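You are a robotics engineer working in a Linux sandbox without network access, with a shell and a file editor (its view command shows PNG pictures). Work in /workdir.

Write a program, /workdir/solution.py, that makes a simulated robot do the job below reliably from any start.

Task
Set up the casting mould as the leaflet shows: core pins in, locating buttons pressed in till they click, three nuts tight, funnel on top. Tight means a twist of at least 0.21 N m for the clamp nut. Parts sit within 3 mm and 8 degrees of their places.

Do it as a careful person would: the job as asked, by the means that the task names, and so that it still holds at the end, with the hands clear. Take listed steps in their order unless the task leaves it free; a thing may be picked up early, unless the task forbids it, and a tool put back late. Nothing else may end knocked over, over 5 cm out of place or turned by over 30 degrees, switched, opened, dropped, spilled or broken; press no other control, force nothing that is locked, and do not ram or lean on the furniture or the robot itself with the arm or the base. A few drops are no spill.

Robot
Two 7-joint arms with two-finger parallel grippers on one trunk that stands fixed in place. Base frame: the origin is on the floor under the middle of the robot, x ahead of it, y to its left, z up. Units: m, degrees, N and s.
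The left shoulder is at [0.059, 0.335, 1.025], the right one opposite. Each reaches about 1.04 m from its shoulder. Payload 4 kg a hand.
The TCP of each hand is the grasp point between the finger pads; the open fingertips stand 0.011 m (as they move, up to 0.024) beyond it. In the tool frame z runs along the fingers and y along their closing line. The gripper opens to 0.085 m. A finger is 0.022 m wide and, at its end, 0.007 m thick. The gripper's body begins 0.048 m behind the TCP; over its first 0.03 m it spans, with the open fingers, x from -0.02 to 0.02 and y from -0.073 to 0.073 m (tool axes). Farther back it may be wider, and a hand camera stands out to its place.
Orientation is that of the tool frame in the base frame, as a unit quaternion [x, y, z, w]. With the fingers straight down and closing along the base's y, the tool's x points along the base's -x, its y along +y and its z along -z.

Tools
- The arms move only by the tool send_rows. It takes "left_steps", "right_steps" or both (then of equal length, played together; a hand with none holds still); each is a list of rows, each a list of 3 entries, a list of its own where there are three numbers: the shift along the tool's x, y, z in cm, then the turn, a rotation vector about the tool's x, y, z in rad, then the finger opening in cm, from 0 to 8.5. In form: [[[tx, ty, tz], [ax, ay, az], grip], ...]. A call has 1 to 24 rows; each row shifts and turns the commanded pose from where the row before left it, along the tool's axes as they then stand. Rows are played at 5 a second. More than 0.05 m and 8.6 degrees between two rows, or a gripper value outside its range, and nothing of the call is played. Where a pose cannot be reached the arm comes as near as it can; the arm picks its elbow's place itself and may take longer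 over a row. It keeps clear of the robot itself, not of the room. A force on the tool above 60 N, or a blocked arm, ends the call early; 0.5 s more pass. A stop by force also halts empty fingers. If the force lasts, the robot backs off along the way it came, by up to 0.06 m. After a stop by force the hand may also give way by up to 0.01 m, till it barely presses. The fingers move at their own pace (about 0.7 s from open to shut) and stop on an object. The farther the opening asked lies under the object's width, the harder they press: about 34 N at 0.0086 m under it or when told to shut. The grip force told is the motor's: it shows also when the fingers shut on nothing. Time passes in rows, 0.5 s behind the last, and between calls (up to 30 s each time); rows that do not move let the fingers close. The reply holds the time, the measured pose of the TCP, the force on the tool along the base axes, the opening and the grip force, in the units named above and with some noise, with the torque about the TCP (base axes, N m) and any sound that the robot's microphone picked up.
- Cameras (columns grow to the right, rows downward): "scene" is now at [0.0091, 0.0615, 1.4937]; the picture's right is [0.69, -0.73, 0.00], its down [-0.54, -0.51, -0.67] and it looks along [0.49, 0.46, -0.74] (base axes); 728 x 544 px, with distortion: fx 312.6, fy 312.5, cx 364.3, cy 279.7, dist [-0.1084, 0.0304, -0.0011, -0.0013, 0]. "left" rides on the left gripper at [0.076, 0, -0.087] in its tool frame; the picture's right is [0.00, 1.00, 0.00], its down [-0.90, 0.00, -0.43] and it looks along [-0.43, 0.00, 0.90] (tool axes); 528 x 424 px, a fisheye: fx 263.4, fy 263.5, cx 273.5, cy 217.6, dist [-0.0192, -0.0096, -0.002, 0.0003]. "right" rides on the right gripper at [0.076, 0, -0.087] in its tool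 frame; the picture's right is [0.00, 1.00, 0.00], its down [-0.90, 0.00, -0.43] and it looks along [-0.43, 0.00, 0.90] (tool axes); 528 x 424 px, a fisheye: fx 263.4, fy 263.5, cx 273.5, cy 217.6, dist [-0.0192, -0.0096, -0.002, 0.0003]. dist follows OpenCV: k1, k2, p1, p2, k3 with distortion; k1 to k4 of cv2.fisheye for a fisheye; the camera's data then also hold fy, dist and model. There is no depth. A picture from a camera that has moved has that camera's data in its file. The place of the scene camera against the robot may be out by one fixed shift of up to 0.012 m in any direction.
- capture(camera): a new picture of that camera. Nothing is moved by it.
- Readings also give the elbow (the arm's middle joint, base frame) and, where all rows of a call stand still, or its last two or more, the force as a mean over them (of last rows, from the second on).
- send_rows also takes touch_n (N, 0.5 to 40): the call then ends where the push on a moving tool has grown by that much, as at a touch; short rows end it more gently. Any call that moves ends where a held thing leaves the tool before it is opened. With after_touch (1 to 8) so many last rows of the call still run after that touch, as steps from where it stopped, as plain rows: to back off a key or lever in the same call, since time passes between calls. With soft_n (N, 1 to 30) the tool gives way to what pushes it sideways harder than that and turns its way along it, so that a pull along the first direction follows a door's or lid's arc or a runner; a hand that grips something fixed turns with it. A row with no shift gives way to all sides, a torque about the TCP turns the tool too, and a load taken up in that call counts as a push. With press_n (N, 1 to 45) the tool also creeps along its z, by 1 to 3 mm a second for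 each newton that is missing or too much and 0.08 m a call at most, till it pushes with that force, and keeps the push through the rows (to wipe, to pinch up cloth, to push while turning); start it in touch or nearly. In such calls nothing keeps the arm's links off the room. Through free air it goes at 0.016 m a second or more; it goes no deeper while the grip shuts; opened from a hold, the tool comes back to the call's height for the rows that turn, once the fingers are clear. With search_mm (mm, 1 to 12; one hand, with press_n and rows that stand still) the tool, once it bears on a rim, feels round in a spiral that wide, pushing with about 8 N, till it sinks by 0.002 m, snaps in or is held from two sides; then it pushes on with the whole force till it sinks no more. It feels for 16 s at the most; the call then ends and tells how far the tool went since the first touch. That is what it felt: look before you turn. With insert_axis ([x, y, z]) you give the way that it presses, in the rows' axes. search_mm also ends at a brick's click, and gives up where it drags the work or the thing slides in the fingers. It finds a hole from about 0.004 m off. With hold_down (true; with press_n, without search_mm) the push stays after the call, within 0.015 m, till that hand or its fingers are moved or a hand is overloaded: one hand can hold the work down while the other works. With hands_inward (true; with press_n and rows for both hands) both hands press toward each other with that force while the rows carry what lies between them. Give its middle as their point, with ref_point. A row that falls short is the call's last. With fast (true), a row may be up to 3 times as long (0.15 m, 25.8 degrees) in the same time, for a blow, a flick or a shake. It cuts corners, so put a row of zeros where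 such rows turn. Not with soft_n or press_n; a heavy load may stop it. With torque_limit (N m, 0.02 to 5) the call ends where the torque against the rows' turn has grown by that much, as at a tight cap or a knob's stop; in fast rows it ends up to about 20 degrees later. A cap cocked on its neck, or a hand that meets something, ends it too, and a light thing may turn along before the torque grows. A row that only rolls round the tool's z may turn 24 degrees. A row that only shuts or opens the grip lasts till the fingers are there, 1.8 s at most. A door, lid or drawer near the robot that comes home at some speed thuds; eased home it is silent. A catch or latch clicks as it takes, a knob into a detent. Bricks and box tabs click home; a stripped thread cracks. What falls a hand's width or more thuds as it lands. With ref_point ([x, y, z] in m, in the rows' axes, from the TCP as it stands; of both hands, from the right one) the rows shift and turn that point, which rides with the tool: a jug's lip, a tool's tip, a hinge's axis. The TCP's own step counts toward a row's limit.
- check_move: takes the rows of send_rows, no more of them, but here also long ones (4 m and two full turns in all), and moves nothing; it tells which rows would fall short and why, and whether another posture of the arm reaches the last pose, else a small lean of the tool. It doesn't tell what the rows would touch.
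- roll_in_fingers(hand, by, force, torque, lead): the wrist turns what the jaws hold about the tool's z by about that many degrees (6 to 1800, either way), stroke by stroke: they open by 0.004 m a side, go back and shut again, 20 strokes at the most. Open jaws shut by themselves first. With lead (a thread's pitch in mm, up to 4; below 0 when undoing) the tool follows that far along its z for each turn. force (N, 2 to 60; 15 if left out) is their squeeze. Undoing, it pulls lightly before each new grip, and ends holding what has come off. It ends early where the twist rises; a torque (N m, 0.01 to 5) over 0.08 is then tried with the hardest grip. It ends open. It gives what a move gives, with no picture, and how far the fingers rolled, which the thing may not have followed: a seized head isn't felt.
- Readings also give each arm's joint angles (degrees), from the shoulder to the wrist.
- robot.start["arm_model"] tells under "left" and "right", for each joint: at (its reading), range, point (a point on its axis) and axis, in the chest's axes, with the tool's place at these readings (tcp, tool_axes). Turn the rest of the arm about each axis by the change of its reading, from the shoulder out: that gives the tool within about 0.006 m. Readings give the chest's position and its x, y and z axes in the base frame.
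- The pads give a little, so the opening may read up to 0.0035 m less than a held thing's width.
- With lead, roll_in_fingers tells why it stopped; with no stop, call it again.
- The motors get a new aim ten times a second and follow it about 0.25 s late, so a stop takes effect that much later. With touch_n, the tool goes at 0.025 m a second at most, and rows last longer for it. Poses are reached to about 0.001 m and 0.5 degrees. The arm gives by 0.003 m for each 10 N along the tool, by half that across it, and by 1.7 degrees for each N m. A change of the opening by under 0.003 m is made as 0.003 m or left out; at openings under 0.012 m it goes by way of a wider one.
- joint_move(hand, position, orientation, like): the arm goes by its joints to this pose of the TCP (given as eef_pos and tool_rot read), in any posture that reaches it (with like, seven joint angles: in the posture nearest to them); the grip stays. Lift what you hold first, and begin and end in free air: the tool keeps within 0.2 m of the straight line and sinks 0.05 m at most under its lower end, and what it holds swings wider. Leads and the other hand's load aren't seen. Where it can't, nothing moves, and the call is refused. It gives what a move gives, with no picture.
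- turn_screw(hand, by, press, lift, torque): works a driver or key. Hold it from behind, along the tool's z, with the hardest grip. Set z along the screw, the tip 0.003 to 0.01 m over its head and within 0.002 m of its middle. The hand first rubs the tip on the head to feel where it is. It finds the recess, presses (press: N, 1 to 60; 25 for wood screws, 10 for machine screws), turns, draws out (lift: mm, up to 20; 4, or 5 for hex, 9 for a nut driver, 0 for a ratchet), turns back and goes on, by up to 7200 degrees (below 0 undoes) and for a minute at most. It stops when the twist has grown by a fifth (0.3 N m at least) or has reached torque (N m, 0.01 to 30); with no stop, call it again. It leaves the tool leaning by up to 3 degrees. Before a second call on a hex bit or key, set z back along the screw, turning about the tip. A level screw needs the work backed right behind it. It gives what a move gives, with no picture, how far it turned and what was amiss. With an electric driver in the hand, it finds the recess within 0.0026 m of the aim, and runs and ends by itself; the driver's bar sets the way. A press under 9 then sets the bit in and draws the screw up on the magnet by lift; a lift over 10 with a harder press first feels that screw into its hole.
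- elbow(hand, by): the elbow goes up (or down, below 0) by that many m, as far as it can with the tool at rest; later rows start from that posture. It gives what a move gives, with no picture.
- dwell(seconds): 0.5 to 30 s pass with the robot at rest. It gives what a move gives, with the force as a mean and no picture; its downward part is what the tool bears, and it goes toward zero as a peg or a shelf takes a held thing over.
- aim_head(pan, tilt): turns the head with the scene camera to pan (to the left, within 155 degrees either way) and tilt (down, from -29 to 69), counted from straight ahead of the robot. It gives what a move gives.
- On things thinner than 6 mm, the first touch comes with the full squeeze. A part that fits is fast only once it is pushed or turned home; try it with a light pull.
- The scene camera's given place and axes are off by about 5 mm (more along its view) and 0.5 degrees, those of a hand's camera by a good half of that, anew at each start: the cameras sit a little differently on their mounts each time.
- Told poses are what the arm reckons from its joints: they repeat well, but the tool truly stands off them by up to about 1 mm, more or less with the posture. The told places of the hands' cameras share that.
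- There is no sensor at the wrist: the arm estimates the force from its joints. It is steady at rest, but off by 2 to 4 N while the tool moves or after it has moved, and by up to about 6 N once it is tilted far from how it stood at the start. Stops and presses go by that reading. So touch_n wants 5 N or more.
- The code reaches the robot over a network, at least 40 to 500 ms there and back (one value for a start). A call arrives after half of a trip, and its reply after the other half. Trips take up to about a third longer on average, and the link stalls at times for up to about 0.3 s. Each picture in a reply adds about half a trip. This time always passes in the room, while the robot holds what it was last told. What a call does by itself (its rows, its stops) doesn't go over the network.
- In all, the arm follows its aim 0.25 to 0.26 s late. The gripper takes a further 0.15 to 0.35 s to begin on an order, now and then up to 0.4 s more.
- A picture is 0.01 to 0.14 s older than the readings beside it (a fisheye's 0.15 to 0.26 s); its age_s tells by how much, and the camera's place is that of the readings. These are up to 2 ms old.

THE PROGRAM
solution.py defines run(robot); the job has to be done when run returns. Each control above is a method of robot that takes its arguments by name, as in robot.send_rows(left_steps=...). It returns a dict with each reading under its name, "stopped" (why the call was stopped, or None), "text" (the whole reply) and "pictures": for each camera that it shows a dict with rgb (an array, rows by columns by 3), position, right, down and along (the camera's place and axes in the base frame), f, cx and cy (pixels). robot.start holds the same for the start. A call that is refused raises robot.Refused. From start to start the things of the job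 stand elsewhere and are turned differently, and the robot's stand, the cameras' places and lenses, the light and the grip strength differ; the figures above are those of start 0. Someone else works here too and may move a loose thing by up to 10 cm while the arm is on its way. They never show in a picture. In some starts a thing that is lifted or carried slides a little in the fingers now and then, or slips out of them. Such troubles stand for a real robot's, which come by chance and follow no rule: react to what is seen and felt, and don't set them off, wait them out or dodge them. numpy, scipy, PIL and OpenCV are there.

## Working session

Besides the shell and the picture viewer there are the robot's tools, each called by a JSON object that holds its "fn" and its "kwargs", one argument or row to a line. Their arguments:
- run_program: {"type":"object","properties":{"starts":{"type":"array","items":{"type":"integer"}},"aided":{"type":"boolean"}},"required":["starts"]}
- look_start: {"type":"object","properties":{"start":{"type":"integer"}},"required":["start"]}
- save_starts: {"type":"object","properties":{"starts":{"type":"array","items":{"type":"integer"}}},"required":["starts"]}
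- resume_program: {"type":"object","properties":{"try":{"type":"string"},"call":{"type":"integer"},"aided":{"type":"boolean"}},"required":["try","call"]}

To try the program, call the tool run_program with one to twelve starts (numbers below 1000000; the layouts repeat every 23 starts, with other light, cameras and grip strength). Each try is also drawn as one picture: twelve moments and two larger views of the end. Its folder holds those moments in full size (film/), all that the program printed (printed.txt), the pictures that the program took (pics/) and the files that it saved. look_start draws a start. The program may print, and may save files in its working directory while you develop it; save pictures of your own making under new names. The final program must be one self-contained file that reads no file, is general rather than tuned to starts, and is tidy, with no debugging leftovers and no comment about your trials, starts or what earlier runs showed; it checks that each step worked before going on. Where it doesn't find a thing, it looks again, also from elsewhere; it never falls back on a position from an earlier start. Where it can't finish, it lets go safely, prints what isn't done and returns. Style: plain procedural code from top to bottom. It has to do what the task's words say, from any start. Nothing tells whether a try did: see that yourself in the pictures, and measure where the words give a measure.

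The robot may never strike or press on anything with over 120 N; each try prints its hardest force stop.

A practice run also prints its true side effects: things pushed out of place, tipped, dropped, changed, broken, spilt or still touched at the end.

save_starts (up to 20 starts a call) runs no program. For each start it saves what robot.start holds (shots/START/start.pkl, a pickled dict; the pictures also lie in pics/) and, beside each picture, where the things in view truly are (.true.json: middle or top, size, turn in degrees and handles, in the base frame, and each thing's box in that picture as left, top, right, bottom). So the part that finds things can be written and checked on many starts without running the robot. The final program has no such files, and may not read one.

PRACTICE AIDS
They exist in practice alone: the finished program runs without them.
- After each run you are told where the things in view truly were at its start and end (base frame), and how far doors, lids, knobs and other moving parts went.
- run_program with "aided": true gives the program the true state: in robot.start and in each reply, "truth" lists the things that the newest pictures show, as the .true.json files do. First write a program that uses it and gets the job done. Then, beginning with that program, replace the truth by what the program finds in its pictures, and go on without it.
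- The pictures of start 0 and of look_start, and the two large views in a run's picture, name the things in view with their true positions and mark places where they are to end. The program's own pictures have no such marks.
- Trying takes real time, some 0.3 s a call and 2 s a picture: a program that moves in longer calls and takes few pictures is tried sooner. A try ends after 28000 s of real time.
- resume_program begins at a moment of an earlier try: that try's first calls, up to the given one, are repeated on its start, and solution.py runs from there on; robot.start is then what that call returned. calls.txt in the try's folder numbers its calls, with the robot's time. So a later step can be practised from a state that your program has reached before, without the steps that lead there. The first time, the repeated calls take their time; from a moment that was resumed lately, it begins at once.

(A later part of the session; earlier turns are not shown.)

```bash
cd /workdir; cat src/85_handle* src/90_main*; cat devtail.py; cat mk.sh; cat e17.py; cat e18.py; cat lg.sh rs.sh
```

```text
# ---------------------------------------------------------------- picking and placing

def carried(hand):
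    """The held part, moved to where the hand now has it."""
    held = W.arms[hand].held
    update(held.thing, as_held(held, *measured(hand)))
    return held.thing


def fit_held_ring(thing, view, frame, give):
    """Fits a ring in the fingers, which squash it if it is rubber; give is 0 while it still lies on the bench."""
    freedom = [0.003, 0.003, 0.003 * give, 3 * give, 3 * give, 4, 0.03 * rubber(thing)]
    starts = [moved(thing, 0, frame @ np.radians([0, pitch * give, turn]), view.tool[0])
              for pitch in (0, -10, 10) for turn in (0, -8, 8)]
    best = max((refine(start, [view], freedom, frame=frame, ranges=FAR) for start in starts), key=lambda trial: trial.score)
    return refine(best, [view], freedom, frame=frame)


def look_in_hand(hand, view):
    """Takes from the picture how the part lies in the fingers, if it has slid or turned there."""
    thing, frame = carried(hand), turn_z(where(hand)[3])
    before = search(thing, [view], 0.0004, 0.0004)
    if ring(thing):
        found = fit_held_ring(thing, view, frame, 1)
    else:
        trials = {(sag, pitch): search(moved(thing, -0.001 * sag * UP, np.radians(pitch) * frame[:, 1]), [view], 0.0004, 0.0004)
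                  for sag in range(-2, 9) for pitch in range(-18, 19, 3)}
        found = trials[max(trials, key=lambda key: trials[key].score - 0.01 * abs(key[0]) - 0.004 * abs(key[1]))]
    note("slid", found, before)
    if convincing(found) and found.score > before.score + (0.03 if ring(thing) else 0.1):
        update(thing, found)
        W.arms[hand].held = in_hand(thing, *measured(hand))
    if ring(thing) and not convincing(found):
        raise Trouble("the %s lies askew in the fingers" % thing.kind)


def rise(hand, by=HOVER):
    pose = shifted(where(hand), by * UP)
    if follow(hand, [pose], pace=0.012):
        follow(hand, [pose], pace=0.012)


def pick(thing, grip):
    """Takes the part and lifts it a little."""
    hand, arm, hiding = grip.hand, W.arms[grip.hand], solids_among(others(thing))
    arm.opening = grip.opening
    travel(hand, shifted(grip.pose, HOVER * UP))
    view = balance(capture(hand))
    found = refine(search(thing, [view], 0.002, 0.0005, solids=hiding), [view], [0.002, 0.002, 0, 0, 0, 2 * ring(thing)], hiding)
    note("hover", found, thing)
    if not convincing(found):
        raise Trouble("the %s is no longer where it was" % thing.kind)
    update(thing, moved(found, 0.6 * small(thing) * (thing.position - found.position)))
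    pose = unwound(hand, grasp(thing, grip.choice)[0])
    if follow(hand, [shifted(pose, 0.02 * UP), pose], pace=0.005, touch_n=8):
        raise Trouble("the fingers met something on their way down to the %s" % thing.kind)
    settle(hand, pose)
    grip.eased = 0
    if rubber(thing):
        set_opening(hand, grip.width - 0.004)
        grip.eased = width(hand) - 0.001
    set_opening(hand, 0)
    position, axes = measured(hand)
    if ring(thing):
        found = fit_held_ring(thing, balance(capture(hand)), turn_z(pose[3]), 0)
    else:
        found = moved(thing, axes[:, 1] * ((position - middle(thing)) @ axes[:, 1]))
    note("hand", found, thing)
    give = 0.012 if lying(thing) or ring(thing) else 0.005
    if not max(grip.width - give, 0.005) < width(hand) < grip.width + 0.004 or (ring(thing) and not convincing(found)):
        set_opening(hand, grip.opening)
        raise Trouble("the fingers did not get the %s" % thing.kind)
    update(thing, found)
    arm.held, arm.grip, grip.pose, W.things = in_hand(thing, position, axes), grip, pose, others(thing)
    rise(hand, 0.02)


def let_go(hand):
    arm, thing = W.arms[hand], carried(hand)
    set_opening(hand, arm.grip.opening)
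    arm.held, thing.squash, thing.handled = None, 0.0, True
    W.things.append(thing)
    rise(hand)


def set_down(hand, pose):
    """Lowers the held part onto what is under it at that pose of the hand, and lets go."""
    pose = unwound(hand, pose)
    travel(hand, shifted(pose, 0.02 * UP))
    follow(hand, [shifted(pose, 0.003 * UP), shifted(pose, -0.0005 * UP)], pace=0.003, touch_n=8)
    let_go(hand)


def move_on_bench(thing, move):
    pick(thing, move.grip)
    hand = move.grip.hand
    if move.goal == "stand":
        set_down(hand, upright_pose(W.arms[hand].held, move.place, move.yaw))
    else:
        set_down(hand, laying_pose(move.grip, move.place, move.yaw))


def make_room(thing):
    """Moves aside the loose part that is nearest to one that no hand can get at."""
    near = [(distances(middle(thing)[None] * [1, 1, 0], solids_of(other))[0], k) for k, other in enumerate(W.things)
            if other is not thing and other.kind in STEPS and not other.seated]
    for distance, k in sorted(near)[:1]:
        other = seek(W.things[k]) if distance < 0.04 else None
        move = other and plan_to_bench("lay" if lying(other) else "stand", other, grips(other))
        if move:
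            return move_on_bench(other, move)
    raise Trouble("no hand can take the %s" % thing.kind)


def host_of(seat):
    """The part of the mould whose holes or studs the seat belongs to."""
    return the({"pin": "lower", "button": "lower", "funnel": "plate"}.get(seat.kind, "table"))


def refit_mould(host, views):
    """Corrects the mould's place by what the pictures show of one of its parts. Tells whether that was there."""
    hiding = solids_among(others(host, the("table")))
    found = refine(search(host, views, 0.002, 0.0005, solids=hiding), views, [0.002, 0.002, 0, 0, 0, 1], hiding)
    note("mould", found, host)
    W.mould_known = convincing(found)
    if W.mould_known:
        update(host, found)
    return W.mould_known


def find_mould(host):
    """Fixes the place of the mould by two close pictures; if it is not there, looks around for it first."""
    hand = nearest_hand(host.position)
    for _ in range(2):
        views = [look_at(hand, host)]
        views.append(look_at(hand, host, views))
        if refit_mould(host, views):
            return
        top, views = [thing for thing in mould() if thing.shape.period][-1], look_around(host.position)
        shifts = level_grid([0.02, 0.02], 0, 0.1, 0.04).reshape(-1, 3)
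        found = max((fit(moved(top, shift), views, 0.022, []) for shift in shifts), key=lambda trial: trial.score)
        if convincing(found):
            update(top, found)
    raise Trouble("the mould is not found")


def highest_hole(thing):
    """The level of the ring's underside at the highest of its holes for the studs."""
    return thing.position[2] + (STUD_CIRCLE * heading(THIRDS) @ thing.axes[2]).max()


def slip_over_studs(hand, index, yaw):
    """Lowers the held ring over the studs. Where it lands on one, it is tried a little to one side.

    The holes of a squashed rubber ring do not match the studs, so the grip is eased as it comes to their tips.
    """
    arm = W.arms[hand]
    seat = seat_of(arm.held.thing.kind)
    guide = guide_length(seat)
    for ahead, aside, turn in ((0, 0, 0), (0, 0, 0), (0, 1, 0), (0, -1, 0), (1, 0, 0), (-1, 0, 0), (0, 0, 1), (0, 0, -1)):
        look_in_hand(hand, balance(capture(hand)))
        if abs(carried(hand).axes[:, 2] @ measured(hand)[1][:, 1]) > np.radians(3):
            break
        aim = moved(seat, turn_z(yaw) @ [0.001 * ahead, 0.001 * aside, 0], 0.014 * turn * UP)
        pose = unwound(hand, seating_pose(arm.held, aim, yaw))
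        settle(hand, shifted(pose, (guide + 0.004) * UP))
        follow(hand, [shifted(pose, guide * UP)], pace=0.002)
        note("over", carried(hand), seat)
        set_opening(hand, arm.grip.eased)
        follow(hand, [shifted(pose, (guide - 0.01) * UP)], pace=0.001, touch_n=10)
        note("down", carried(hand).position[2] - seat.position[2])
        look_in_hand(hand, balance(capture(hand)))
        if highest_hole(carried(hand)) < W.top + STUD_TOP - 0.005:
            follow(hand, [shifted(pose, -0.0005 * UP)], pace=0.003, touch_n=10)
            note("down", carried(hand).position[2] - seat.position[2])
            return
        set_opening(hand, 0)
        rise(hand, 0.018)
    W.mould_known = False
    raise Trouble("the %s does not go over the studs" % seat.kind)


def lower_into_seat(hand, index, yaw):
    """Lowers the held part into its hole or onto its stud. Where it lands on an edge, it is tried a little to one side."""
    kind = W.arms[hand].held.thing.kind
    for attempt, (ahead, aside) in enumerate(((0, 0), (0, 0), (1, 0), (-1, 0), (0, 1), (0, -1))):
        view = balance(capture(hand))
        if attempt:
            look_in_hand(hand, view)
        if not refit_mould(host_of(seat_of(kind)), [view]):
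            raise Trouble("the mould is not where it was")
        seat = moved(seat_of(kind, index), turn_z(yaw) @ [0.0018 * ahead, 0.0013 * aside, 0])
        pose, guide = unwound(hand, seating_pose(W.arms[hand].held, seat, yaw)), guide_length(seat)
        settle(hand, shifted(pose, (guide + 0.006) * UP))
        note("over", carried(hand), seat)
        follow(hand, [shifted(pose, -0.008 * UP)], pace=0.002, touch_n=7)
        note("down", carried(hand).position[2] - seat.position[2])
        if carried(hand).position[2] - seat.position[2] < 0.65 * guide:
            return
        rise(hand, 0.014)
    W.mould_known = False
    raise Trouble("the %s does not go in" % kind)


def put_in(thing, index, move):
    """Takes the part to its seat. A ring hides the studs, so the hand first looks at them from where it will bring it."""
    hand, seat = move.grip.hand, seat_of(thing.kind, index)
    if ring(thing):
        travel(hand, shifted(seating_pose(move.grip.held, seat, move.yaw), (guide_length(seat) + 0.025) * UP))
        if not refit_mould(host_of(seat), [balance(capture(hand))]):
            raise Trouble("the mould is not where it was")
    pick(thing, move.grip)
    W.seat_tried = True
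    travel(hand, shifted(seating_pose(W.arms[hand].held, seat, move.yaw), (guide_length(seat) + 0.014) * UP))
    (slip_over_studs if ring(thing) else lower_into_seat)(hand, index, move.yaw)
    if thing.kind == "button" and "snap" not in W.sounds:
        follow(hand, [shifted(where(hand), -0.012 * UP)], pace=0.002, touch_n=12)
    let_go(hand)
    thing.astray = True


def find_in_seat(seat):
    """The part as the pictures show it in its seat or on the way into it, or None."""
    hand, views = nearest_hand(seat.position), []
    hiding = solids_of(the("lower")) if small(seat) else ()
    highest = {"pin": 0.005, "button": 0.005, "funnel": 0.008, "nut": 0.012}.get(seat.kind, guide_length(seat) - 0.005)
    W.things.append(seat)
    try:
        for _ in range(2):
            views.append(look_at(hand, seat, views))
            lifts = np.arange(-0.002, highest + 0.008, 0.008 if ring(seat) else 0.001)
            trials = [search(moved(seat, lift * UP), views, 0.001, 0.0005, solids=hiding) for lift in lifts]
            if ring(seat):
                trials = [refine(trial, views, [0.001, 0.001, 0.005, 3, 3, 1], ranges=FAR) for trial in trials]
            found = max(trials, key=lambda trial: trial.score)
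            note("sits", found, seat)
            in_line = gap(found.position, seat.position) < 0.004 and -0.005 < found.position[2] - seat.position[2] < highest
            if in_line and convincing(found):
                return found
        return None
    finally:
        W.things = others(seat)


def from_above_pose(seat, level, opening):
    """A hand and its pose with the fingers straight down and their tips at that level over the seat."""
    around = around_seat(seat, *[thing for thing in mould() if gap(thing.position, seat.position) < 0.005])
    poses = [(hand, unwound(hand, with_tip_at(seat.position + level * UP, yaw, 0, opening)))
             for hand in W.hands for yaw in range(0, 360, 15)]
    return min(poses, key=lambda item: rating(*item, opening, HOVER, around) + 0.3 * effort(where(item[0]), item[1]))


def press_home(button):
    """Presses the button with the shut fingertips till it clicks, or is felt to be all the way down."""
    hand, pose = from_above_pose(button, button.shape.height, 0)
    W.arms[hand].opening = 0
    for force in (15, 25, 35):
        travel(hand, shifted(pose, 0.012 * UP))
        follow(hand, [shifted(pose, -0.012 * UP)], pace=0.002, touch_n=force)
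        height = where(hand)[2] - pose[2]
        note("down", height)
        rise(hand, 0.025)
        if "snap" in W.sounds or (force == 35 and abs(height) < 0.001):
            return
    W.seat_tried = False
    raise Trouble("the button does not click")


def press_down(thing, seat):
    """Presses a ring that has stuck on the studs down with the shut fingertips, on its high side."""
    for _ in range(4):
        if thing is None:
            break
        if highest_hole(thing) < seat.position[2] + 0.003:
            return
        spot = thing.position + 0.025 * heading(bearing(-thing.axes[:, 2]))
        hand, pose = from_above_pose(part(thing.kind, spot), thing.shape.height, 0)
        W.arms[hand].opening = 0
        travel(hand, shifted(pose, 0.015 * UP))
        follow(hand, [shifted(pose, (seat.position[2] - spot[2] - 0.003) * UP)], pace=0.003, touch_n=15)
        rise(hand, 0.06)
        thing = find_in_seat(seat)
    raise Trouble("the %s does not go down the studs" % seat.kind)


def tighten(nut):
    """Runs the nut down its thread till the wrist feels the twist; a lesser one is asked if the fingers slip."""
    opening = 0.044
    hand, pose = from_above_pose(nut, 0.005, opening)
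    W.arms[hand].opening = opening
    travel(hand, shifted(pose, HOVER * UP))
    for torque in (0.3, 0.3, 0.3, 0.3, 0.3, 0.27, 0.25):
        settle(hand, pose)
        reply = call("roll_in_fingers", hand=hand, by=720, force=15, torque=torque, lead=1.25)
        note("roll", reply)
        W.arms[hand].command = measured(hand)
        if "twist at the wrist rose" in reply["text"]:
            return rise(hand)
    raise Trouble("the nut does not get tight")


# ---------------------------------------------------------------- the job

def feel_bench():
    """Takes the bench's exact height from a light touch of the shut fingertips on a free spot."""
    table = the("table")
    for spot in list(free_spots(part("pin", table.position), nearest_hand(table.position)))[:3]:
        hand, pose = from_above_pose(part("pin", spot), 0, 0)
        W.arms[hand].opening = 0
        with suppress(Trouble):
            travel(hand, shifted(pose, 0.015 * UP))
            touched = follow(hand, [shifted(pose, -0.015 * UP)], pace=0.002, touch_n=6)
            error = where(hand)[2] - pose[2]
            rise(hand)
            note("felt", error)
            if touched and abs(error) < 0.005:
                W.top += error
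                for thing in W.things + W.spares:
                    thing.position[2] += error
                return


def survey():
    """Sets the hand cameras right and finds the bench and everything on it."""
    W.middle = find_station()
    W.top, W.bench, W.things = W.middle[2], None, []
    nearest, other = sorted(HANDS, key=lambda hand: gap(W.arms[hand].shoulder, W.middle))
    W.hands = [nearest, other] if gap(W.arms[other].shoulder, W.middle) < 0.85 else [nearest]
    views = [view for hand in W.hands for view in overview(hand)]
    W.middle = np.median([disc for disc in map(red_disc, views) if disc is not None] or [W.middle], axis=0)
    W.top = W.middle[2]
    calibrate([balance(view) for view in views], 0.0015, 0.018)
    calibrate(views, 0.0014, 0.008)
    away = bearing(W.middle) - 90
    yaw = away + wrap(yaw_of(find_rack(views)) - away, 180)
    foot = find_leaflet(views, yaw)
    find_bench(views, foot, yaw)
    views += scan()
    calibrate(views, 0.0014, 0.008)
    find_bench(views, foot, yaw)
    W.things = [find_rack(W.scanned)]
    take_stock(W.scanned)
    feel_bench()
    calibrate(views, 0.0011, 0.003, 0.00005)


def recover():
    """Frees the hands after a trouble: a part still held is put back, one that slipped is to be looked for."""
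    for hand in W.hands:
        arm = W.arms[hand]
        arm.command = measured(hand)
        with suppress(Trouble):
            if arm.held:
                set_opening(hand, 0)
            rise(hand, max(W.top + STUD_TOP + HOVER - where(hand)[2], 0))
            if arm.held:
                set_down(hand, arm.grip.pose)
        if arm.held:
            drop(hand)
            set_opening(hand, arm.grip.opening)
            rise(hand)


def install(kind, index):
    """Brings one part into its seat and makes it fast there."""
    W.sounds, W.seat_tried = "", False
    for _ in range(16):
        try:
            if not W.mould_known:
                find_mould(host_of(seat_of(kind)))
            seat = seat_of(kind, index)
            found = W.seat_tried and find_in_seat(seat)
            if found:
                W.things = [thing for thing in W.things if not (thing.kind == kind and thing.astray)]
                if ring(seat):
                    press_down(found, seat)
                if kind == "button" and "snap" not in W.sounds:
                    press_home(seat)
                if kind == "nut":
                    tighten(seat)
                W.things.append(seat)
                return
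            W.seat_tried = False
            thing = fetch(kind)
            move = plan(thing, seat)
            note("plan", thing, move)
            thing.failures += 1
            if move is None:
                make_room(thing)
            elif move.goal == "seat":
                put_in(thing, index, move)
            else:
                move_on_bench(thing, move)
            thing.failures -= 1
        except Trouble as trouble:
            print("%s %d: %s" % (kind, index + 1, trouble))
            recover()
    raise Trouble("the %s could not be put in" % kind)


def run(robot):
    W.robot, W.now, W.sounds, W.chance = robot, dict(robot.start), "", np.random.default_rng(0)
    W.bench, W.things, W.hands, W.scanned, W.mould_known = None, [], [], [], False
    W.arms = {hand: read_arm(hand) for hand in HANDS}
    steps = [(kind, index) for kind, count in STEPS.items() for index in range(count)]
    try:
        for hand in HANDS:
            swing_to(hand, rest_pose(hand))
        survey()
        while steps:
            install(*steps[0])
            steps.pop(0)
        print("The mould is set up.")
    except Trouble as trouble:
        print("Not done: %s (%s)" % (", ".join("%s %d" % (kind, index + 1) for kind, index in steps), trouble))
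    for hand in W.hands:
        with suppress(Trouble):
            go(hand, rest_pose(hand))

import pickle,time,os,traceback
PICS=[]; TAG=['']; CALLS=[0]
_call=call
def call(control,**a):
    CALLS[0]+=1
    r=_call(control,**a)
    if r.get('heard') or (r['stopped'] and 'as much as was asked' not in r['stopped'] and control!='roll_in_fingers'): print('   !',CALLS[0],control,r.get('heard'),r['stopped'])
    return r
def capture(hand):
    call("dwell", seconds=0.5); CALLS[0]+=1
    o=W.robot.capture(camera=hand); c=dict(o['pictures'][hand])
    a=W.arms[hand]
    fr=[f.name for f in traceback.extract_stack()[:-1]]
    c.update(hand=hand,tag='/'.join(fr[-4:]),truth=o.get('truth'),tool=measured(hand),width=width(hand),q=W.now[hand+'_joint angles'],pose=where(hand),time=W.now['time'],fix=a.camera_fix.copy(),top=getattr(W,'top',None),
       held=a.held and (a.held.thing.kind,a.held.position,a.held.axes),things=[(t.kind,t.position.copy(),t.axes,t.seated) for t in W.things])
    c['rgb']=cv2.imencode('.png',c['rgb'])[1]
    PICS.append(c)
    return make_view(o["pictures"][hand], hand, measured(hand), width(hand))
def dump():
    pickle.dump(PICS,open('pics.pkl','wb'))
def save(name):
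    call("dwell", seconds=0.5)
    d={k:v for k,v in vars(W).items() if k not in('robot','now','scanned')}; d['now']={k:v for k,v in W.now.items() if k!='pictures'}
    pickle.dump(d,open('state_%s.pkl'%name,'wb')); print('[saved %s at t=%.2f]'%(name,W.now['time']))
def restore(robot,path):
    vars(W).update(pickle.load(open(path,'rb'))); W.robot=robot; W.now.update(robot.start); W.scanned=[]; W.mould_known=getattr(W,'mould_known',True)
    for t in W.things+W.spares: t.shape=SHAPES[t.kind]; t.squash=0.0; t.handled=False
NAMES={'table':'mould table','lower':'lower mould half','upper':'upper mould half','plate':'clamp plate','funnel':'pouring funnel','nut':'clamp nut','pin':'core pin','button':'locating button','rack':'?'}
np.set_printoptions(suppress=True,linewidth=200,precision=1)
def tr(t):
    T=[x for x in (PICS[-1]['truth'] or []) if x['name']==NAMES[t.kind]]
    if not T: return ''
    x=min(T,key=lambda x:gap(x['centre'],middle(t))); m=middle(t) if t.kind!='table' else t.position+0.037*UP
    return 'true-m %s yaw %s tilt %s'%((np.array(x['centre'])-m)*1000,x['yaw'],x['tilt'])
def extra():
    return [l for l in W.now['text'].split('\n') if not l.startswith(('left_','right_','time','chest','head','left joints','right joints','stopped in'))]
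def note(what,a=None,b=None):
    n='  p%d %s'%(len(PICS)-1,what)
    if what in('hover','mould','sits','over','confirm','hand'):
        print(n,a.kind,'%.2f'%a.score,(middle(a)-middle(b))*1000,'turn',np.degrees(Rotation.from_matrix(a.axes@b.axes.T).as_rotvec()),tr(a) if what!='over' else '','sq%.1f w%.1f'%(a.squash*100,1000*width(PICS[-1]['hand'])) if what=='hand' else '')
    elif what=='felt': print(n,'%.1f'%(a*1000))
    elif what=='slid': print(n,a.kind,'%.2f was %.2f'%(a.score,b.score),(middle(a)-middle(b))*1000,'turn',np.degrees(Rotation.from_matrix(a.axes@b.axes.T).as_rotvec()),tr(a),'sq%.1f'%(a.squash*100))
    elif what=='down': print(n,'%.1f'%(a*1000),[np.array(W.now[h+'_contact_force']) for h in HANDS if W.arms[h].held])
    elif what=='plan': print(n,a.kind,'%.2f'%a.score,middle(a)*1000,'L%.0f'%bearing(-a.axes[:,2])*int(lying(a)),b and (b.goal,b.grip.hand,[float(x) for x in b.grip.choice],b.yaw,'%.1f'%b.cost),tr(a),'t=%.0f'%W.now['time'])
    elif what=='roll': print(n,a['stopped'],a.get('fingers rolled'),extra())
_install=install
def install(kind,index):
    save('%s%d'%(kind,index)); return _install(kind,index)
_survey=survey
def survey():
    _survey(); print('top %.4f'%W.top,W.bench.half*1000,' '.join('%s%.2f'%(t.kind[:2],t.score) for t in W.things),'t=%.0f'%W.now['time'])
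_run=run
def run(robot):
    try: _run(robot)
    finally: dump()
_print=print; TROUBLES=[0]
_recover=recover
def recover():
    TROUBLES[0]+=1
    if TROUBLES[0]>MAXT[0]: raise SystemError('too many troubles')
    _recover()
MAXT=[2]
#!/bin/bash
cat src/*.py "$@" > solution.py

def run(robot):
    restore(robot,'/workdir/runs/030_start22/state_lower0.pkl')
    try:
        for kind in('lower','upper'): install(kind,0)
    finally: dump()

def run(robot):
    restore(robot,'/workdir/runs/030_start22/state_lower0.pkl'); hand='left'; arm=W.arms[hand]
    def force(): call('dwell',seconds=0.6); return W.now[hand+'_contact_force'][2]
    for kind,base in (('lower',150),('upper',150)):
        t=seek(the(kind))
        for skew in (0,15,30,45,60,-30):
            pose,w=grasp(t,(base+skew,0,-1,0)); pose=unwound(hand,pose); arm.opening=w+0.014
            travel(hand,shifted(pose,0.03*UP)); follow(hand,[pose],pace=0.01)
            out=[]
            for o in ((0.060,0.059,0.058,0.057,0.056,0.054,0.05,0) if skew==0 else (0.058,0)):
                set_opening(hand,o); call('dwell',seconds=0.6); out.append('%.0f:%.1f/%.1fN'%(o*1000,width(hand)*1000,W.now[hand+'_grip_force']))
                if skew==0 and o in(0.059,0.057,0):
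                    f=fit_held_ring(t,balance(capture(hand)),turn_z(pose[3]),0); out.append('sq%.1f'%(f.squash*100))
                if skew==0 and o==0:
                    f0=force(); follow(hand,[shifted(pose,0.01*UP)],pace=0.005); f1=force(); follow(hand,[pose],pace=0.005); out.append('F %.1f %.1f'%(f0,f1))
                set_opening(hand,w+0.012)
            print(kind,skew,' '.join(out)); rise(hand,0.03)
#!/bin/bash
grep -v "roll None" runs/$1/printed.txt | sed 's/array//; s/turn \[/t[/; s/true-m/T/; s/  */ /g; s/\[ /[/g; s/ \]/]/g; s/-0\. /0 /g; s/-0\.\]/0]/g; s/0\. /0 /g; s/ t\[0 0 0\.*\]//; s/\.0,/,/g; s/; the commanded.*//; s/send_rows //' | cut -c1-140
#!/bin/bash
# prints call number for saved states of a run
grep -o "saved .* at t=[0-9.]*" runs/$1/printed.txt | while read a n b t; do t=${t#t=}; echo -n "$n: "; awk -v t=$t '$4=="dwell" && ($2-t)^2<0.006{print $1}' runs/$1/calls.txt; done
```

```bash
cd /workdir; ls runs | tail -30; ./lg.sh 032_start22; ./lg.sh 029_start22 | head -150
```

```text
017_start22
018_start0
018_start1
018_start11
018_start14
018_start15
018_start5
018_start8
018_start9
019_start22
020_start22
021_start22
022_start22
023_start22
024_start22
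025_start22
026_start22
027_start22
028_start22
029_start1
029_start22
029_start3
030_start1
030_start11
030_start18
030_start22
030_start3
030_start9
031_start22
032_start22
[saved lower0 at t=107.10]
 p1 mould table 0.68 [0.6 0.5 0] t[0 0 0.2] T [0.1 -0.4 -0.2] yaw -90.0 tilt 0 
 p2 plan lower 0.86 [435.2 560 878.2] ('seat', 'left', [150, 0, -1, 0.0], 120, '0.0') T [-0.2 0 -0.2] yaw -70.0 tilt 0 t=118
 p3 mould table 0.83 [-0.5 -0.3 0] t[0 0 0.1] T [0.6 -0.1 -0.2] yaw -90.0 tilt 0 
 p4 hover lower 0.84 [-0.8 0 0.] t[0 0 -0.1] T [0.6 0 -0.2] yaw -70.0 tilt 0 
 p5 hand lower 0.78 [-0.7 -0.8 0.] t[0 0 -0.2] T [1.2 0.8 -0.2] yaw -70.0 tilt 0 sq2.5 w58.7
 p6 slid lower 0.81 was 0.80 [-0.1 -0.2 -0.1] t[0.1 0.1 0.] T [1. 0.1 -0.5] yaw -90.0 tilt 0 sq2.6
 p6 over lower 0.78 [0.2 -0.2 60.] t[0.1 0 0.1] 
 p6 down 50.5 [([-1. , 1.9, -0.4])]
 p7 slid lower 0.12 was 0.05 [1.8 -0.1 -2.9] t[-6.1 -8.9 2.4] T [-1. -0.1 -47.9] yaw -90.0 tilt 0 sq3.3
lower 1: the lower lies askew in the fingers
 p8 sits lower 0.77 [0.1 -0.7 0.1] t[0.4 0 0.2] T [0.4 0.7 -0.3] yaw -90.0 tilt 0 
[saved upper0 at t=164.90]
 p9 plan upper 0.84 [612.6 570 878.2] ('seat', 'left', [270, 0, -1, 0.0], 120, '0.0') T [0.4 0 -0.2] yaw -105.0 tilt 0 t=168
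 p10 mould table 0.70 [0.4 0.1 0.] T [0.2 -0.1 -0.2] yaw -90.0 tilt 0 
 p11 hover upper 0.84 [0.4 -0.3 0.] t[0 0 -0.1] T [0.1 0.3 -0.2] yaw -105.0 tilt 0 
 p12 hand upper 0.86 [0.6 -1.6 0.] t[0 0 -1.1] T [0.4 0.9 -0.2] yaw -106.0 tilt 0 sq5.7 w55.1
 p13 slid upper 0.76 was 0.78 [0.3 -0.5 -0.3] t[-0.3 0.2 0.3] T [0.8 -0.1 0.1] yaw 150.0 tilt 0 sq6.1
 p13 over upper 0.86 [0.1 0.3 47.6] t[-0.4 -0.7 -120.1] 
 p13 down 30.5 [([0 , 1.3, 0.])]
 p14 slid upper 0.26 was 0.02 [3.2 -5.8 -8.] t[-10.8 -7.4 8.5] T [-5. 5.1 -22.7] yaw 150.0 tilt 0 sq9.2
upper 1: the upper lies askew in the fingers
 p15 sits upper 0.72 [-1.1 0.6 -0.5] t[-0.2 -0.1 0.] T [0.3 -0.8 0.3] yaw 150.0 tilt 0 
 p10 felt -1.3
top 0.8698 [305.7 295.5] ra0.83 lo0.85 up0.91 pl0.91 ta0.71 fu0.89 nu0.79 nu0.76 nu0.75 pi0.87 pi0.87 pi0.82 bu0.59 bu0.43 bu0.41 t=98
 p12 mould table 0.74 [0.7 -0.3 0] t[0 0 -0.1] T [-0.1 -0.1 0.2] yaw -90.0 tilt 0
[saved lower0 at t=109.60]
 p13 plan lower 0.87 [434.9 560 877.8] ('seat', 'left', [150, 0, -1, 0.0], 120, '0.0') T [0.1 0 0.2] yaw -70.0 tilt 0 t=113
 p14 mould table 0.80 [-0.6 0 0] t[0 0 -0.1] T [0.5 -0.1 0.2] yaw -90.0 tilt 0
 p15 hover lower 0.83 [-0.5 -0.2 0.] t[0 0 -0.2] T [0.6 0.1 0.2] yaw -70.0 tilt 0
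 p16 hand lower 0.67 [-0.5 -0.2 0] t[0 0 -0.8] T [1.1 0.4 0.2] yaw -71.0 tilt 0
 p17 slid lower 0.78 was 0.15 [-1. 0.1 -5.8] t[0.9 1.2 0.4] T [0.6 0.3 -3.7] yaw -90.0 tilt 1
 p17 over lower 0.78 [-0.3 0.1 63.9] t[0.4 -0.1 -0.2] 
 p17 down 48.3 [([-1. , -0.4, -1.8])]
 p18 slid lower 0.66 was 0.22 [0.6 -0.2 4.8] t[-0.1 0 0.4] T [2. 0.1 5.8] yaw -90.0 tilt 4
 p18 over lower 0.66 [0.4 0.5 49.9] t[0.3 -0.7 0.] 
 ! 82 None stopped in row 4 (left hand): the held thing left the tool
lower 1: the lower slipped out of the fingers
 ! 83 None stopped in row 3 (left hand): the held thing left the tool
 p19 sits lower 0.75 [1. 1. 0.] T [0.5 -0.1 0.2] yaw -90.0 tilt 0
[saved pin0 at t=160.10]
 p21 plan pin 0.71 [387.7 249.5 881.8] ('seat', 'left', [30, 0, 0, 0.0], 120, '0.0') T [0.3 0.5 0.2] yaw 68.0 tilt 0 t=168
 p22 hover pin 0.70 [0.1 0.5 0] T [0.2 -0.1 0.2] yaw 68.0 tilt 0
 p23 hand pin 0.54 [-0.2 -0.1 0] T [0.4 0 0.2] yaw 68.0 tilt 0
 p24 slid pin 0.47 was 0.43 [0 -0.4 0.9] T [0.4 0 0.8] yaw 158.0 tilt 0
 p24 mould lower 0.77 [0.9 1.4 0.] t[0 0 0.2] T [0.5 -0.5 0.2] yaw -90.0 tilt 0
 p24 over pin 0.54 [0.6 0.2 12.9] t[0 0.2 90.] 
 p24 down -0.3 [([-1.6, 0.4, 3.])]
 p25 sits pin 0.58 [0.5 0 1.] T [0.2 0.4 -0.8] yaw 159.0 tilt 0
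[saved pin1 at t=208.00]
 p27 plan pin 0.78 [515.7 279. 881.8] ('seat', 'left', [75, 0, 0, 0.0], 60, '0.0') T [0.3 0 0.2] yaw 46.0 tilt 0 t=220
 p28 hover pin 0.71 [-0.4 0.3 0] T [0.6 -0.3 0.2] yaw 46.0 tilt 0
 p29 hand pin 0.50 [-0.4 0.1 0] T [0 -0.4 0.2] yaw 46.0 tilt 1
 p30 slid pin 0.40 was 0.40 [0.5 0 -0.9] T [0.2 -0.6 0.5] yaw 31.0 tilt 1
 p30 mould lower 0.68 [0.5 0.4 0.] T [0 -0.9 0.2] yaw -90.0 tilt 0
 p30 over pin 0.50 [0.3 0.1 13.2] t[0.1 -0.1 -15.1] 
 p30 down -0.3 [([-2.2, 0.6, 1.3])]
 p31 sits pin 0.57 [-0.5 -0.5 0.] T [0.3 -0.3 0.2] yaw 32.0 tilt 0
[saved pin2 at t=261.40]
 p33 plan pin 0.75 [342.6 420.4 881.8] ('seat', 'left', [180, 0, 0, 0.0], 45, '0.6') T [0.4 0.6 0.2] yaw -126.0 tilt 0 t=269
 p34 hover pin 0.69 [-1. 0.4 0.] T [1.4 0.2 0.2] yaw -126.0 tilt 0
 p35 hand pin 0.42 [-0.8 0.2 0.] T [2.2 0 0.2] yaw -126.0 tilt 0
 p36 slid pin 0.43 was 0.29 [0 0.8 -3.] T [-1.2 -1. 0.] yaw 99.0 tilt 0
 p36 mould lower 0.71 [-0.1 0.2 0.] t[0 0 0.1] T [0.1 -1. 0.2] yaw -90.0 tilt 0
 p36 over pin 0.43 [0.4 0.4 13.] t[-0.1 0.1 -134.8] 
 p36 down 5.6 [([0.3, 1.4, 0.1])]
 p37 slid pin 0.45 was 0.45 [-0.4 -0.7 1.2] T [-1.4 -2.7 3.1] yaw 99.0 tilt 2
 p37 mould lower 0.72 [0 0.1 0.] T [0.1 -1.2 0.2] yaw -90.0 tilt 0
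 p37 over pin 0.43 [0.3 0.6 13.6] t[0 0.6 -134.8] 
 p37 down 5.3 [([-0.7, 2.9, 0.9])]
 p38 slid pin 0.49 was 0.43 [-0.4 0 1.] t[-4.2 4.3 0.] T [-1.3 -2.7 3.9] yaw 98.0 tilt 4
 p38 mould lower 0.72 [-0.2 -0.1 0.] T [0.3 -1.1 0.2] yaw -90.0 tilt 0
 p38 over pin 0.49 [0.1 0.1 13.3] t[-0.1 0.4 -135.3] 
 p38 down -2.2 [([-0.8, 0.5, 1.1])]
 p39 sits pin 0.50 [-0.5 -1. 0.] T [0.8 -0.2 0.2] yaw 97.0 tilt 0
[saved button0 at t=330.30]
 p49 plan button 0.47 [428.7 287.1 876.3] L-41 ('lay', 'left', [165, 0, 0, 0.0], 80, '0.5') T [-0.7 0.9 0.7] yaw -37.0 tilt 90 t=373
 p50 hover button 0.54 [-0.8 0.4 0] T [0.1 0.4 0.7] yaw -37.0 tilt 90
 p51 hand button 0.54 [0.1 -0.6 0] T [0 0 0.7] yaw -132.0 tilt 90
 p53 plan button 0.45 [436.3 501.7 876.3] L-90 ('stand', 'left', [0, 30, 1, 0.0], 120, '0.1') T [0.7 0.3 -0.3] yaw -179.0 tilt 90 t=411
 p54 hover button 0.57 [0.6 0.6 0] T [0.2 -0.4 -0.3] yaw -179.0 tilt 90
 p55 hand button 0.34 [0 -0.8 0.] T [0.2 0.4 -0.3] yaw -179.0 tilt 90
 p57 plan button 0.59 [345. 722. 876.3] L-91 ('lay', 'left', [0, 0, 0, 0.0], 0, '0.1') T [1. 1. 0.7] yaw -92.0 tilt 90 t=451
 p58 hover button 0.43 [1.8 -0.9 0.] T [-0.8 2. 0.7] yaw -92.0 tilt 90
 p59 hand button 0.49 [0.1 0.8 0] T [0.2 1.2 0.7] yaw 179.0 tilt 90
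 p61 plan button 0.49 [409.9 603.9 876.3] L1 ('stand', 'left', [0, 30, 1, 0.0], 160, '0.1') T [-0.9 -0.9 -0.3] yaw -90.0 tilt 90 t=481
 p62 hover button 0.56 [1.5 1.6 0] T [-2.5 -2.4 -0.3] yaw -90.0 tilt 90
 p63 hand button 0.31 [0 0 0] T [-2.5 -0.4 -0.3] yaw -90.0 tilt 90
 p65 plan button 0.56 [485.9 533.4 879.6] ('seat', 'left', [75, 0, 0, 0.0], 180, '0.2') T [0.1 0.6 0.4] yaw 74.0 tilt 0 t=519
 p66 hover button 0.51 [0 0.7 0] T [0 -0.2 0.4] yaw 74.0 tilt 0
 p67 hand button 0.28 [-0.1 0.3 0.] T [0.1 -0.5 0.4] yaw 74.0 tilt 0
 p68 slid button 0.44 was 0.31 [0.1 -0.5 0.9] T [0.5 -0.5 0.8] yaw 179.0 tilt 0
 p68 mould lower 0.62 [-0.2 -0.8 0.] t[0 0 -0.4] T [0.5 -0.3 0.2] yaw -90.0 tilt 0
 p68 over button 0.44 [-0.4 0.4 10.9] t[-0.1 0.3 105.] 
 p68 down 2.1 [([-1.6, -0.6, 0.8])]
 ! 341 snap stopped in row 7 (left hand): the force on the tool changed by as much as was asked
 p69 sits button 0.48 [0.5 0 2.] T [0 -0.2 -1.6] yaw 179.0 tilt 0
[saved button1 at t=564.50]
 p71 plan button 0.50 [531.2 667.4 879.6] ('seat', 'left', [75, 0, 0, 0.0], 120, '0.2') T [-0.2 0.6 0.4] yaw 115.0 tilt 0 t=573
 p72 hover button 0.33 [-0.2 0.3 0.] T [0 0.3 0.4] yaw 115.0 tilt 0
 p73 hand button 0.22 [0.2 1. 0.] T [-0.2 -0.7 1.4] yaw 115.0 tilt 0
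 p74 slid button 0.49 was 0.34 [0.7 -0.8 2.] t[-2.6 -1.5 0] T [0.3 -0.7 1.3] yaw 160.0 tilt 0
 p74 mould lower 0.72 [0 0.3 0.] t[0 0 0.2] T [0.5 -0.6 0.2] yaw -90.0 tilt 0
 p74 over button 0.49 [0.5 0 10.8] t[0 0.2 45.3] 
 ! 375 snap stopped in row 8 (left hand): the force on the tool changed by as much as was asked
 p74 down 2.2 [([0.3, -0.9, -1.4])]
 p75 sits button 0.48 [0 0.5 0.] T [0 -0.9 0.4] yaw 163.0 tilt 0
[saved button2 at t=612.00]
 p77 plan button 0.47 [618.5 254.7 876.3] L168 ('lay', 'left', [0, 0, 0, 0.0], 240, '0.1') T [0.5 0.3 0.7] yaw 167.0 tilt 90 t=622
 p78 hover button 0.53 [-1. 0.1 0.] T [1.5 0.2 0.7] yaw 167.0 tilt 90
 p79 hand button 0.44 [-0.1 -0.6 0.] T [1.6 -0.2 0.7] yaw -109.0 tilt 90
 p81 plan button 0.54 [491.9 516.3 876.3] L-120 ('stand', 'left', [0, 30, 1, 0.0], 160, '0.2') T [0.1 0.7 -0.3] yaw -30.0 tilt 90 t=657
 p82 hover button 0.46 [0.8 0.7 0] T [-0.7 0 -0.3] yaw -30.0 tilt 90
 p83 hand button 0.30 [-0.4 -0.9 0.] T [0.7 1. -0.3] yaw -30.0 tilt 90
 p85 plan button 0.43 [545.5 683.7 879.6] ('seat', 'left', [0, 0, 0, 0.0], 240, '0.2') T [0.5 0.3 0.4] yaw -155.0 tilt 0 t=695
 p86 hover button 0.48 [0.9 1.2 0.] T [-0.4 -0.9 0.4] yaw -155.0 tilt 0
 p87 hand button 0.18 [0.4 0.1 0.] T [-0.8 0 0.4] yaw -155.0 tilt 2
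 p88 slid button 0.52 was 0.52 [0.2 0.9 0.5] T [-0.2 0.9 0.4] yaw 85.0 tilt 2
 p88 mould lower 0.71 [0.5 -0.4 0.] T [0 -0.2 0.2] yaw -90.0 tilt 0
 p88 over button 0.18 [-0.1 0.5 10.9] t[-0.2 -0.2 -120.2] 
 ! 453 snap stopped in row 9 (left hand): the force on the tool changed by as much as was asked
 p88 down -0.1 [([-0.8, 0.4, -1.7])]
 p89 sits button 0.50 [1. 0 3.] T [-0.5 -0.4 -2.6] yaw 85.0 tilt 0
[saved upper0 at t=737.30]
 p90 plan upper 0.82 [612.9 569.9 877.8] ('seat', 'left', [90, 0, 1, 0.0], 240, '0.0') T [0.1 0.1 0.2] yaw -105.0 tilt 0 t=742
 p91 mould table 0.71 [0.3 0.7 0.] t[0 0 0.1] T [-0.3 0.1 0.2] yaw -90.0 tilt 0
 p92 hover upper 0.86 [-0.4 0.6 0] t[0 0 -0.1] T [0.4 -0.6 0.2] yaw -105.0 tilt 0
upper 1: the fingers did not get the upper
 p93 plan upper 0.88 [613.1 570.6 877.8] ('seat', 'left', [90, 0, 1, 0.0], 240, '0.1') T [-0.1 -0.6 0.2] yaw -105.0 tilt 0 t=768
 p94 mould table 0.76 [-0.1 0.1 0.] T [-0.1 0 0.2] yaw -90.0 tilt 0
 p95 hover upper 0.85 [0 0.1 0.] t[0 0 0.1] T [-0.2 -0.7 0.2] yaw -105.0 tilt 0
upper 1: the fingers did not get the upper
 p96 plan upper 0.89 [613.5 570.6 877.8] ('seat', 'left', [280, 0, -1, 0.0], 120, '0.1') T [0.5 -0.6 0.2] yaw -105.0 tilt 0 t=796
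 p97 mould table 0.65 [-0.2 0.3 0.] T [0.1 -0.3 0.2] yaw -90.0 tilt 0
 p98 hover upper 0.85 [0.3 -0.8 0.] T [0.2 0.1 0.2] yaw -105.0 tilt 0
 p99 hand upper 0.52 [-0.7 -1.1 0.] t[0 0 -0.6] T [0.9 0.2 0.2] yaw -106.0 tilt 0
 p100 slid upper 0.50 was 0.42 [0.2 0.2 -2.6] t[0.8 2.3 -0.1] T [0.8 -0.3 -0.2] yaw 150.0 tilt 0
 p100 over upper 0.50 [0.1 0.3 48.1] t[0 -0.1 -120.2] 
 p100 down 24.9 [([-2.2, 2.6, -0.2])]
 p101 slid upper 0.27 was 0.18 [0.3 -0.4 2.9] t[-0.9 -2.7 0.6] T [0.7 -0.4 8.7] yaw 150.0 tilt 8
 p101 over upper 0.50 [0.2 -0.1 26.3] t[-0.1 -0.1 -0.1] 
 p101 down 20.8 [([-1.3, 0.9, -4.1])]
 p102 slid upper 0.30 was 0.17 [-0.1 -0.5 4.4] t[-0.8 -2.1 -0.3] T [-0.1 -0.9 7.9] yaw 150.0 tilt 6
 p102 over upper 0.50 [-0.1 -0.1 22.7] t[0 0.1 0.1] 
 p102 down 15.8 [([-0.8, 2.5, -2.8])]
 p103 slid upper 0.30 was 0.25 [-0.2 0 4.5] t[-0.4 -1. 0.1] T [-0.3 -0.5 7.1] yaw 150.0 tilt 5
 p103 over upper 0.50 [-0.1 0.2 17.7] t[0 0.1 0.1] 
 p103 down 16.4 [([-1.4, 1.2, -3.7])]
 p104 slid upper 0.33 was 0.25 [-0.4 0.1 4.2] t[-0.3 -1. -0.3] T [-0.5 -0.7 6.8] yaw 150.0 tilt 5
 p104 over upper 0.50 [0 0 18.6] t[-0.1 0 -0.2] 
 p104 down -4.5 [([-1.2, 0.7, 3.7])]
 p105 sits upper 0.75 [0 -0.5 -2.] T [1.1 0.2 2.2] yaw 150.0 tilt 0
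[saved plate0 at t=867.90]
 p106 plan plate 0.89 [418.5 729.2 873.8] ('seat', 'left', [150, 0, -1, 0.0], 240, '0.5') T [14.5 0.8 0.2] yaw -87.0 tilt 0 t=872
 p107 mould table 0.67 [0.4 -0.4 0.] t[0 0 -0.1] T [-0.4 0.1 0.2] yaw -90.0 tilt 0
 p108 hover plate 0.84 [-0.1 0.3 0.] t[0 0 0.1] T [14.5 0.5 0.2] yaw -87.0 tilt 0
 p109 hand plate 0.78 [-1.1 0.1 0.] t[0 0 -1.7] T [14.6 0.3 0.2] yaw -89.0 tilt 0
 p110 slid plate 0.83 was 0.83 [0 0 0.] t[0.2 0 -0.1] T [-6.4 11.9 0.4] yaw 30.0 tilt 0
 p110 over plate 0.78 [0 0.2 32.1] t[-0.1 0.1 119.9] 
 p110 down 0.1 [([-0.1, 0.2, 3.2])]
 p111 sits plate 0.84 [0 0.5 2.] T [-6.4 11.6 -1.8] yaw 30.0 tilt 0
[saved nut0 at t=916.90]
 p112 plan nut 0.71 [729.5 304.1 876.8] ('seat', 'left', [120, 0, 0, 0.0], 180, '0.2') T [0.5 -0.1 0.2] yaw 48.0 tilt 0 t=920
 p113 hover nut 0.63 [-0.3 0.4 0] T [0.8 -0.6 0.2] yaw 48.0 tilt 0
 p114 hand nut 0.55 [-0.4 0 0.] T [0.2 -0.6 0.2] yaw 53.0 tilt 0
 p115 slid nut 0.58 was 0.47 [0 0.1 1.5] t[0 3.1 0] T [0 0.7 0.8] yaw 113.0 tilt 0
 p115 mould table 0.61 [0.3 0.3 0] t[0 0 -0.2] T [-0.7 -0.1 0.2] yaw -90.0 tilt 0
 p115 over nut 0.58 [-0.1 0.2 24.2] t[0 0.1 60.] 
 p115 down 8.2 [([-0.7, 0.5, 2.])]
 p116 sits nut 0.70 [0 0.5 11.] T [-0.7 -0.5 -3.8] yaw 113.0 tilt 0
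 p117 sits nut 0.81 [-0.5 0 8.] T [-0.2 0 -0.8] yaw 113.0 tilt 0
 p117 roll the twist at the wrist rose to the torque asked for 21.0 ['fingers rolled: 21.0', 'strokes: 2', 'stopped: the twist at the wrist 
[saved nut1 at t=1164.50]
```

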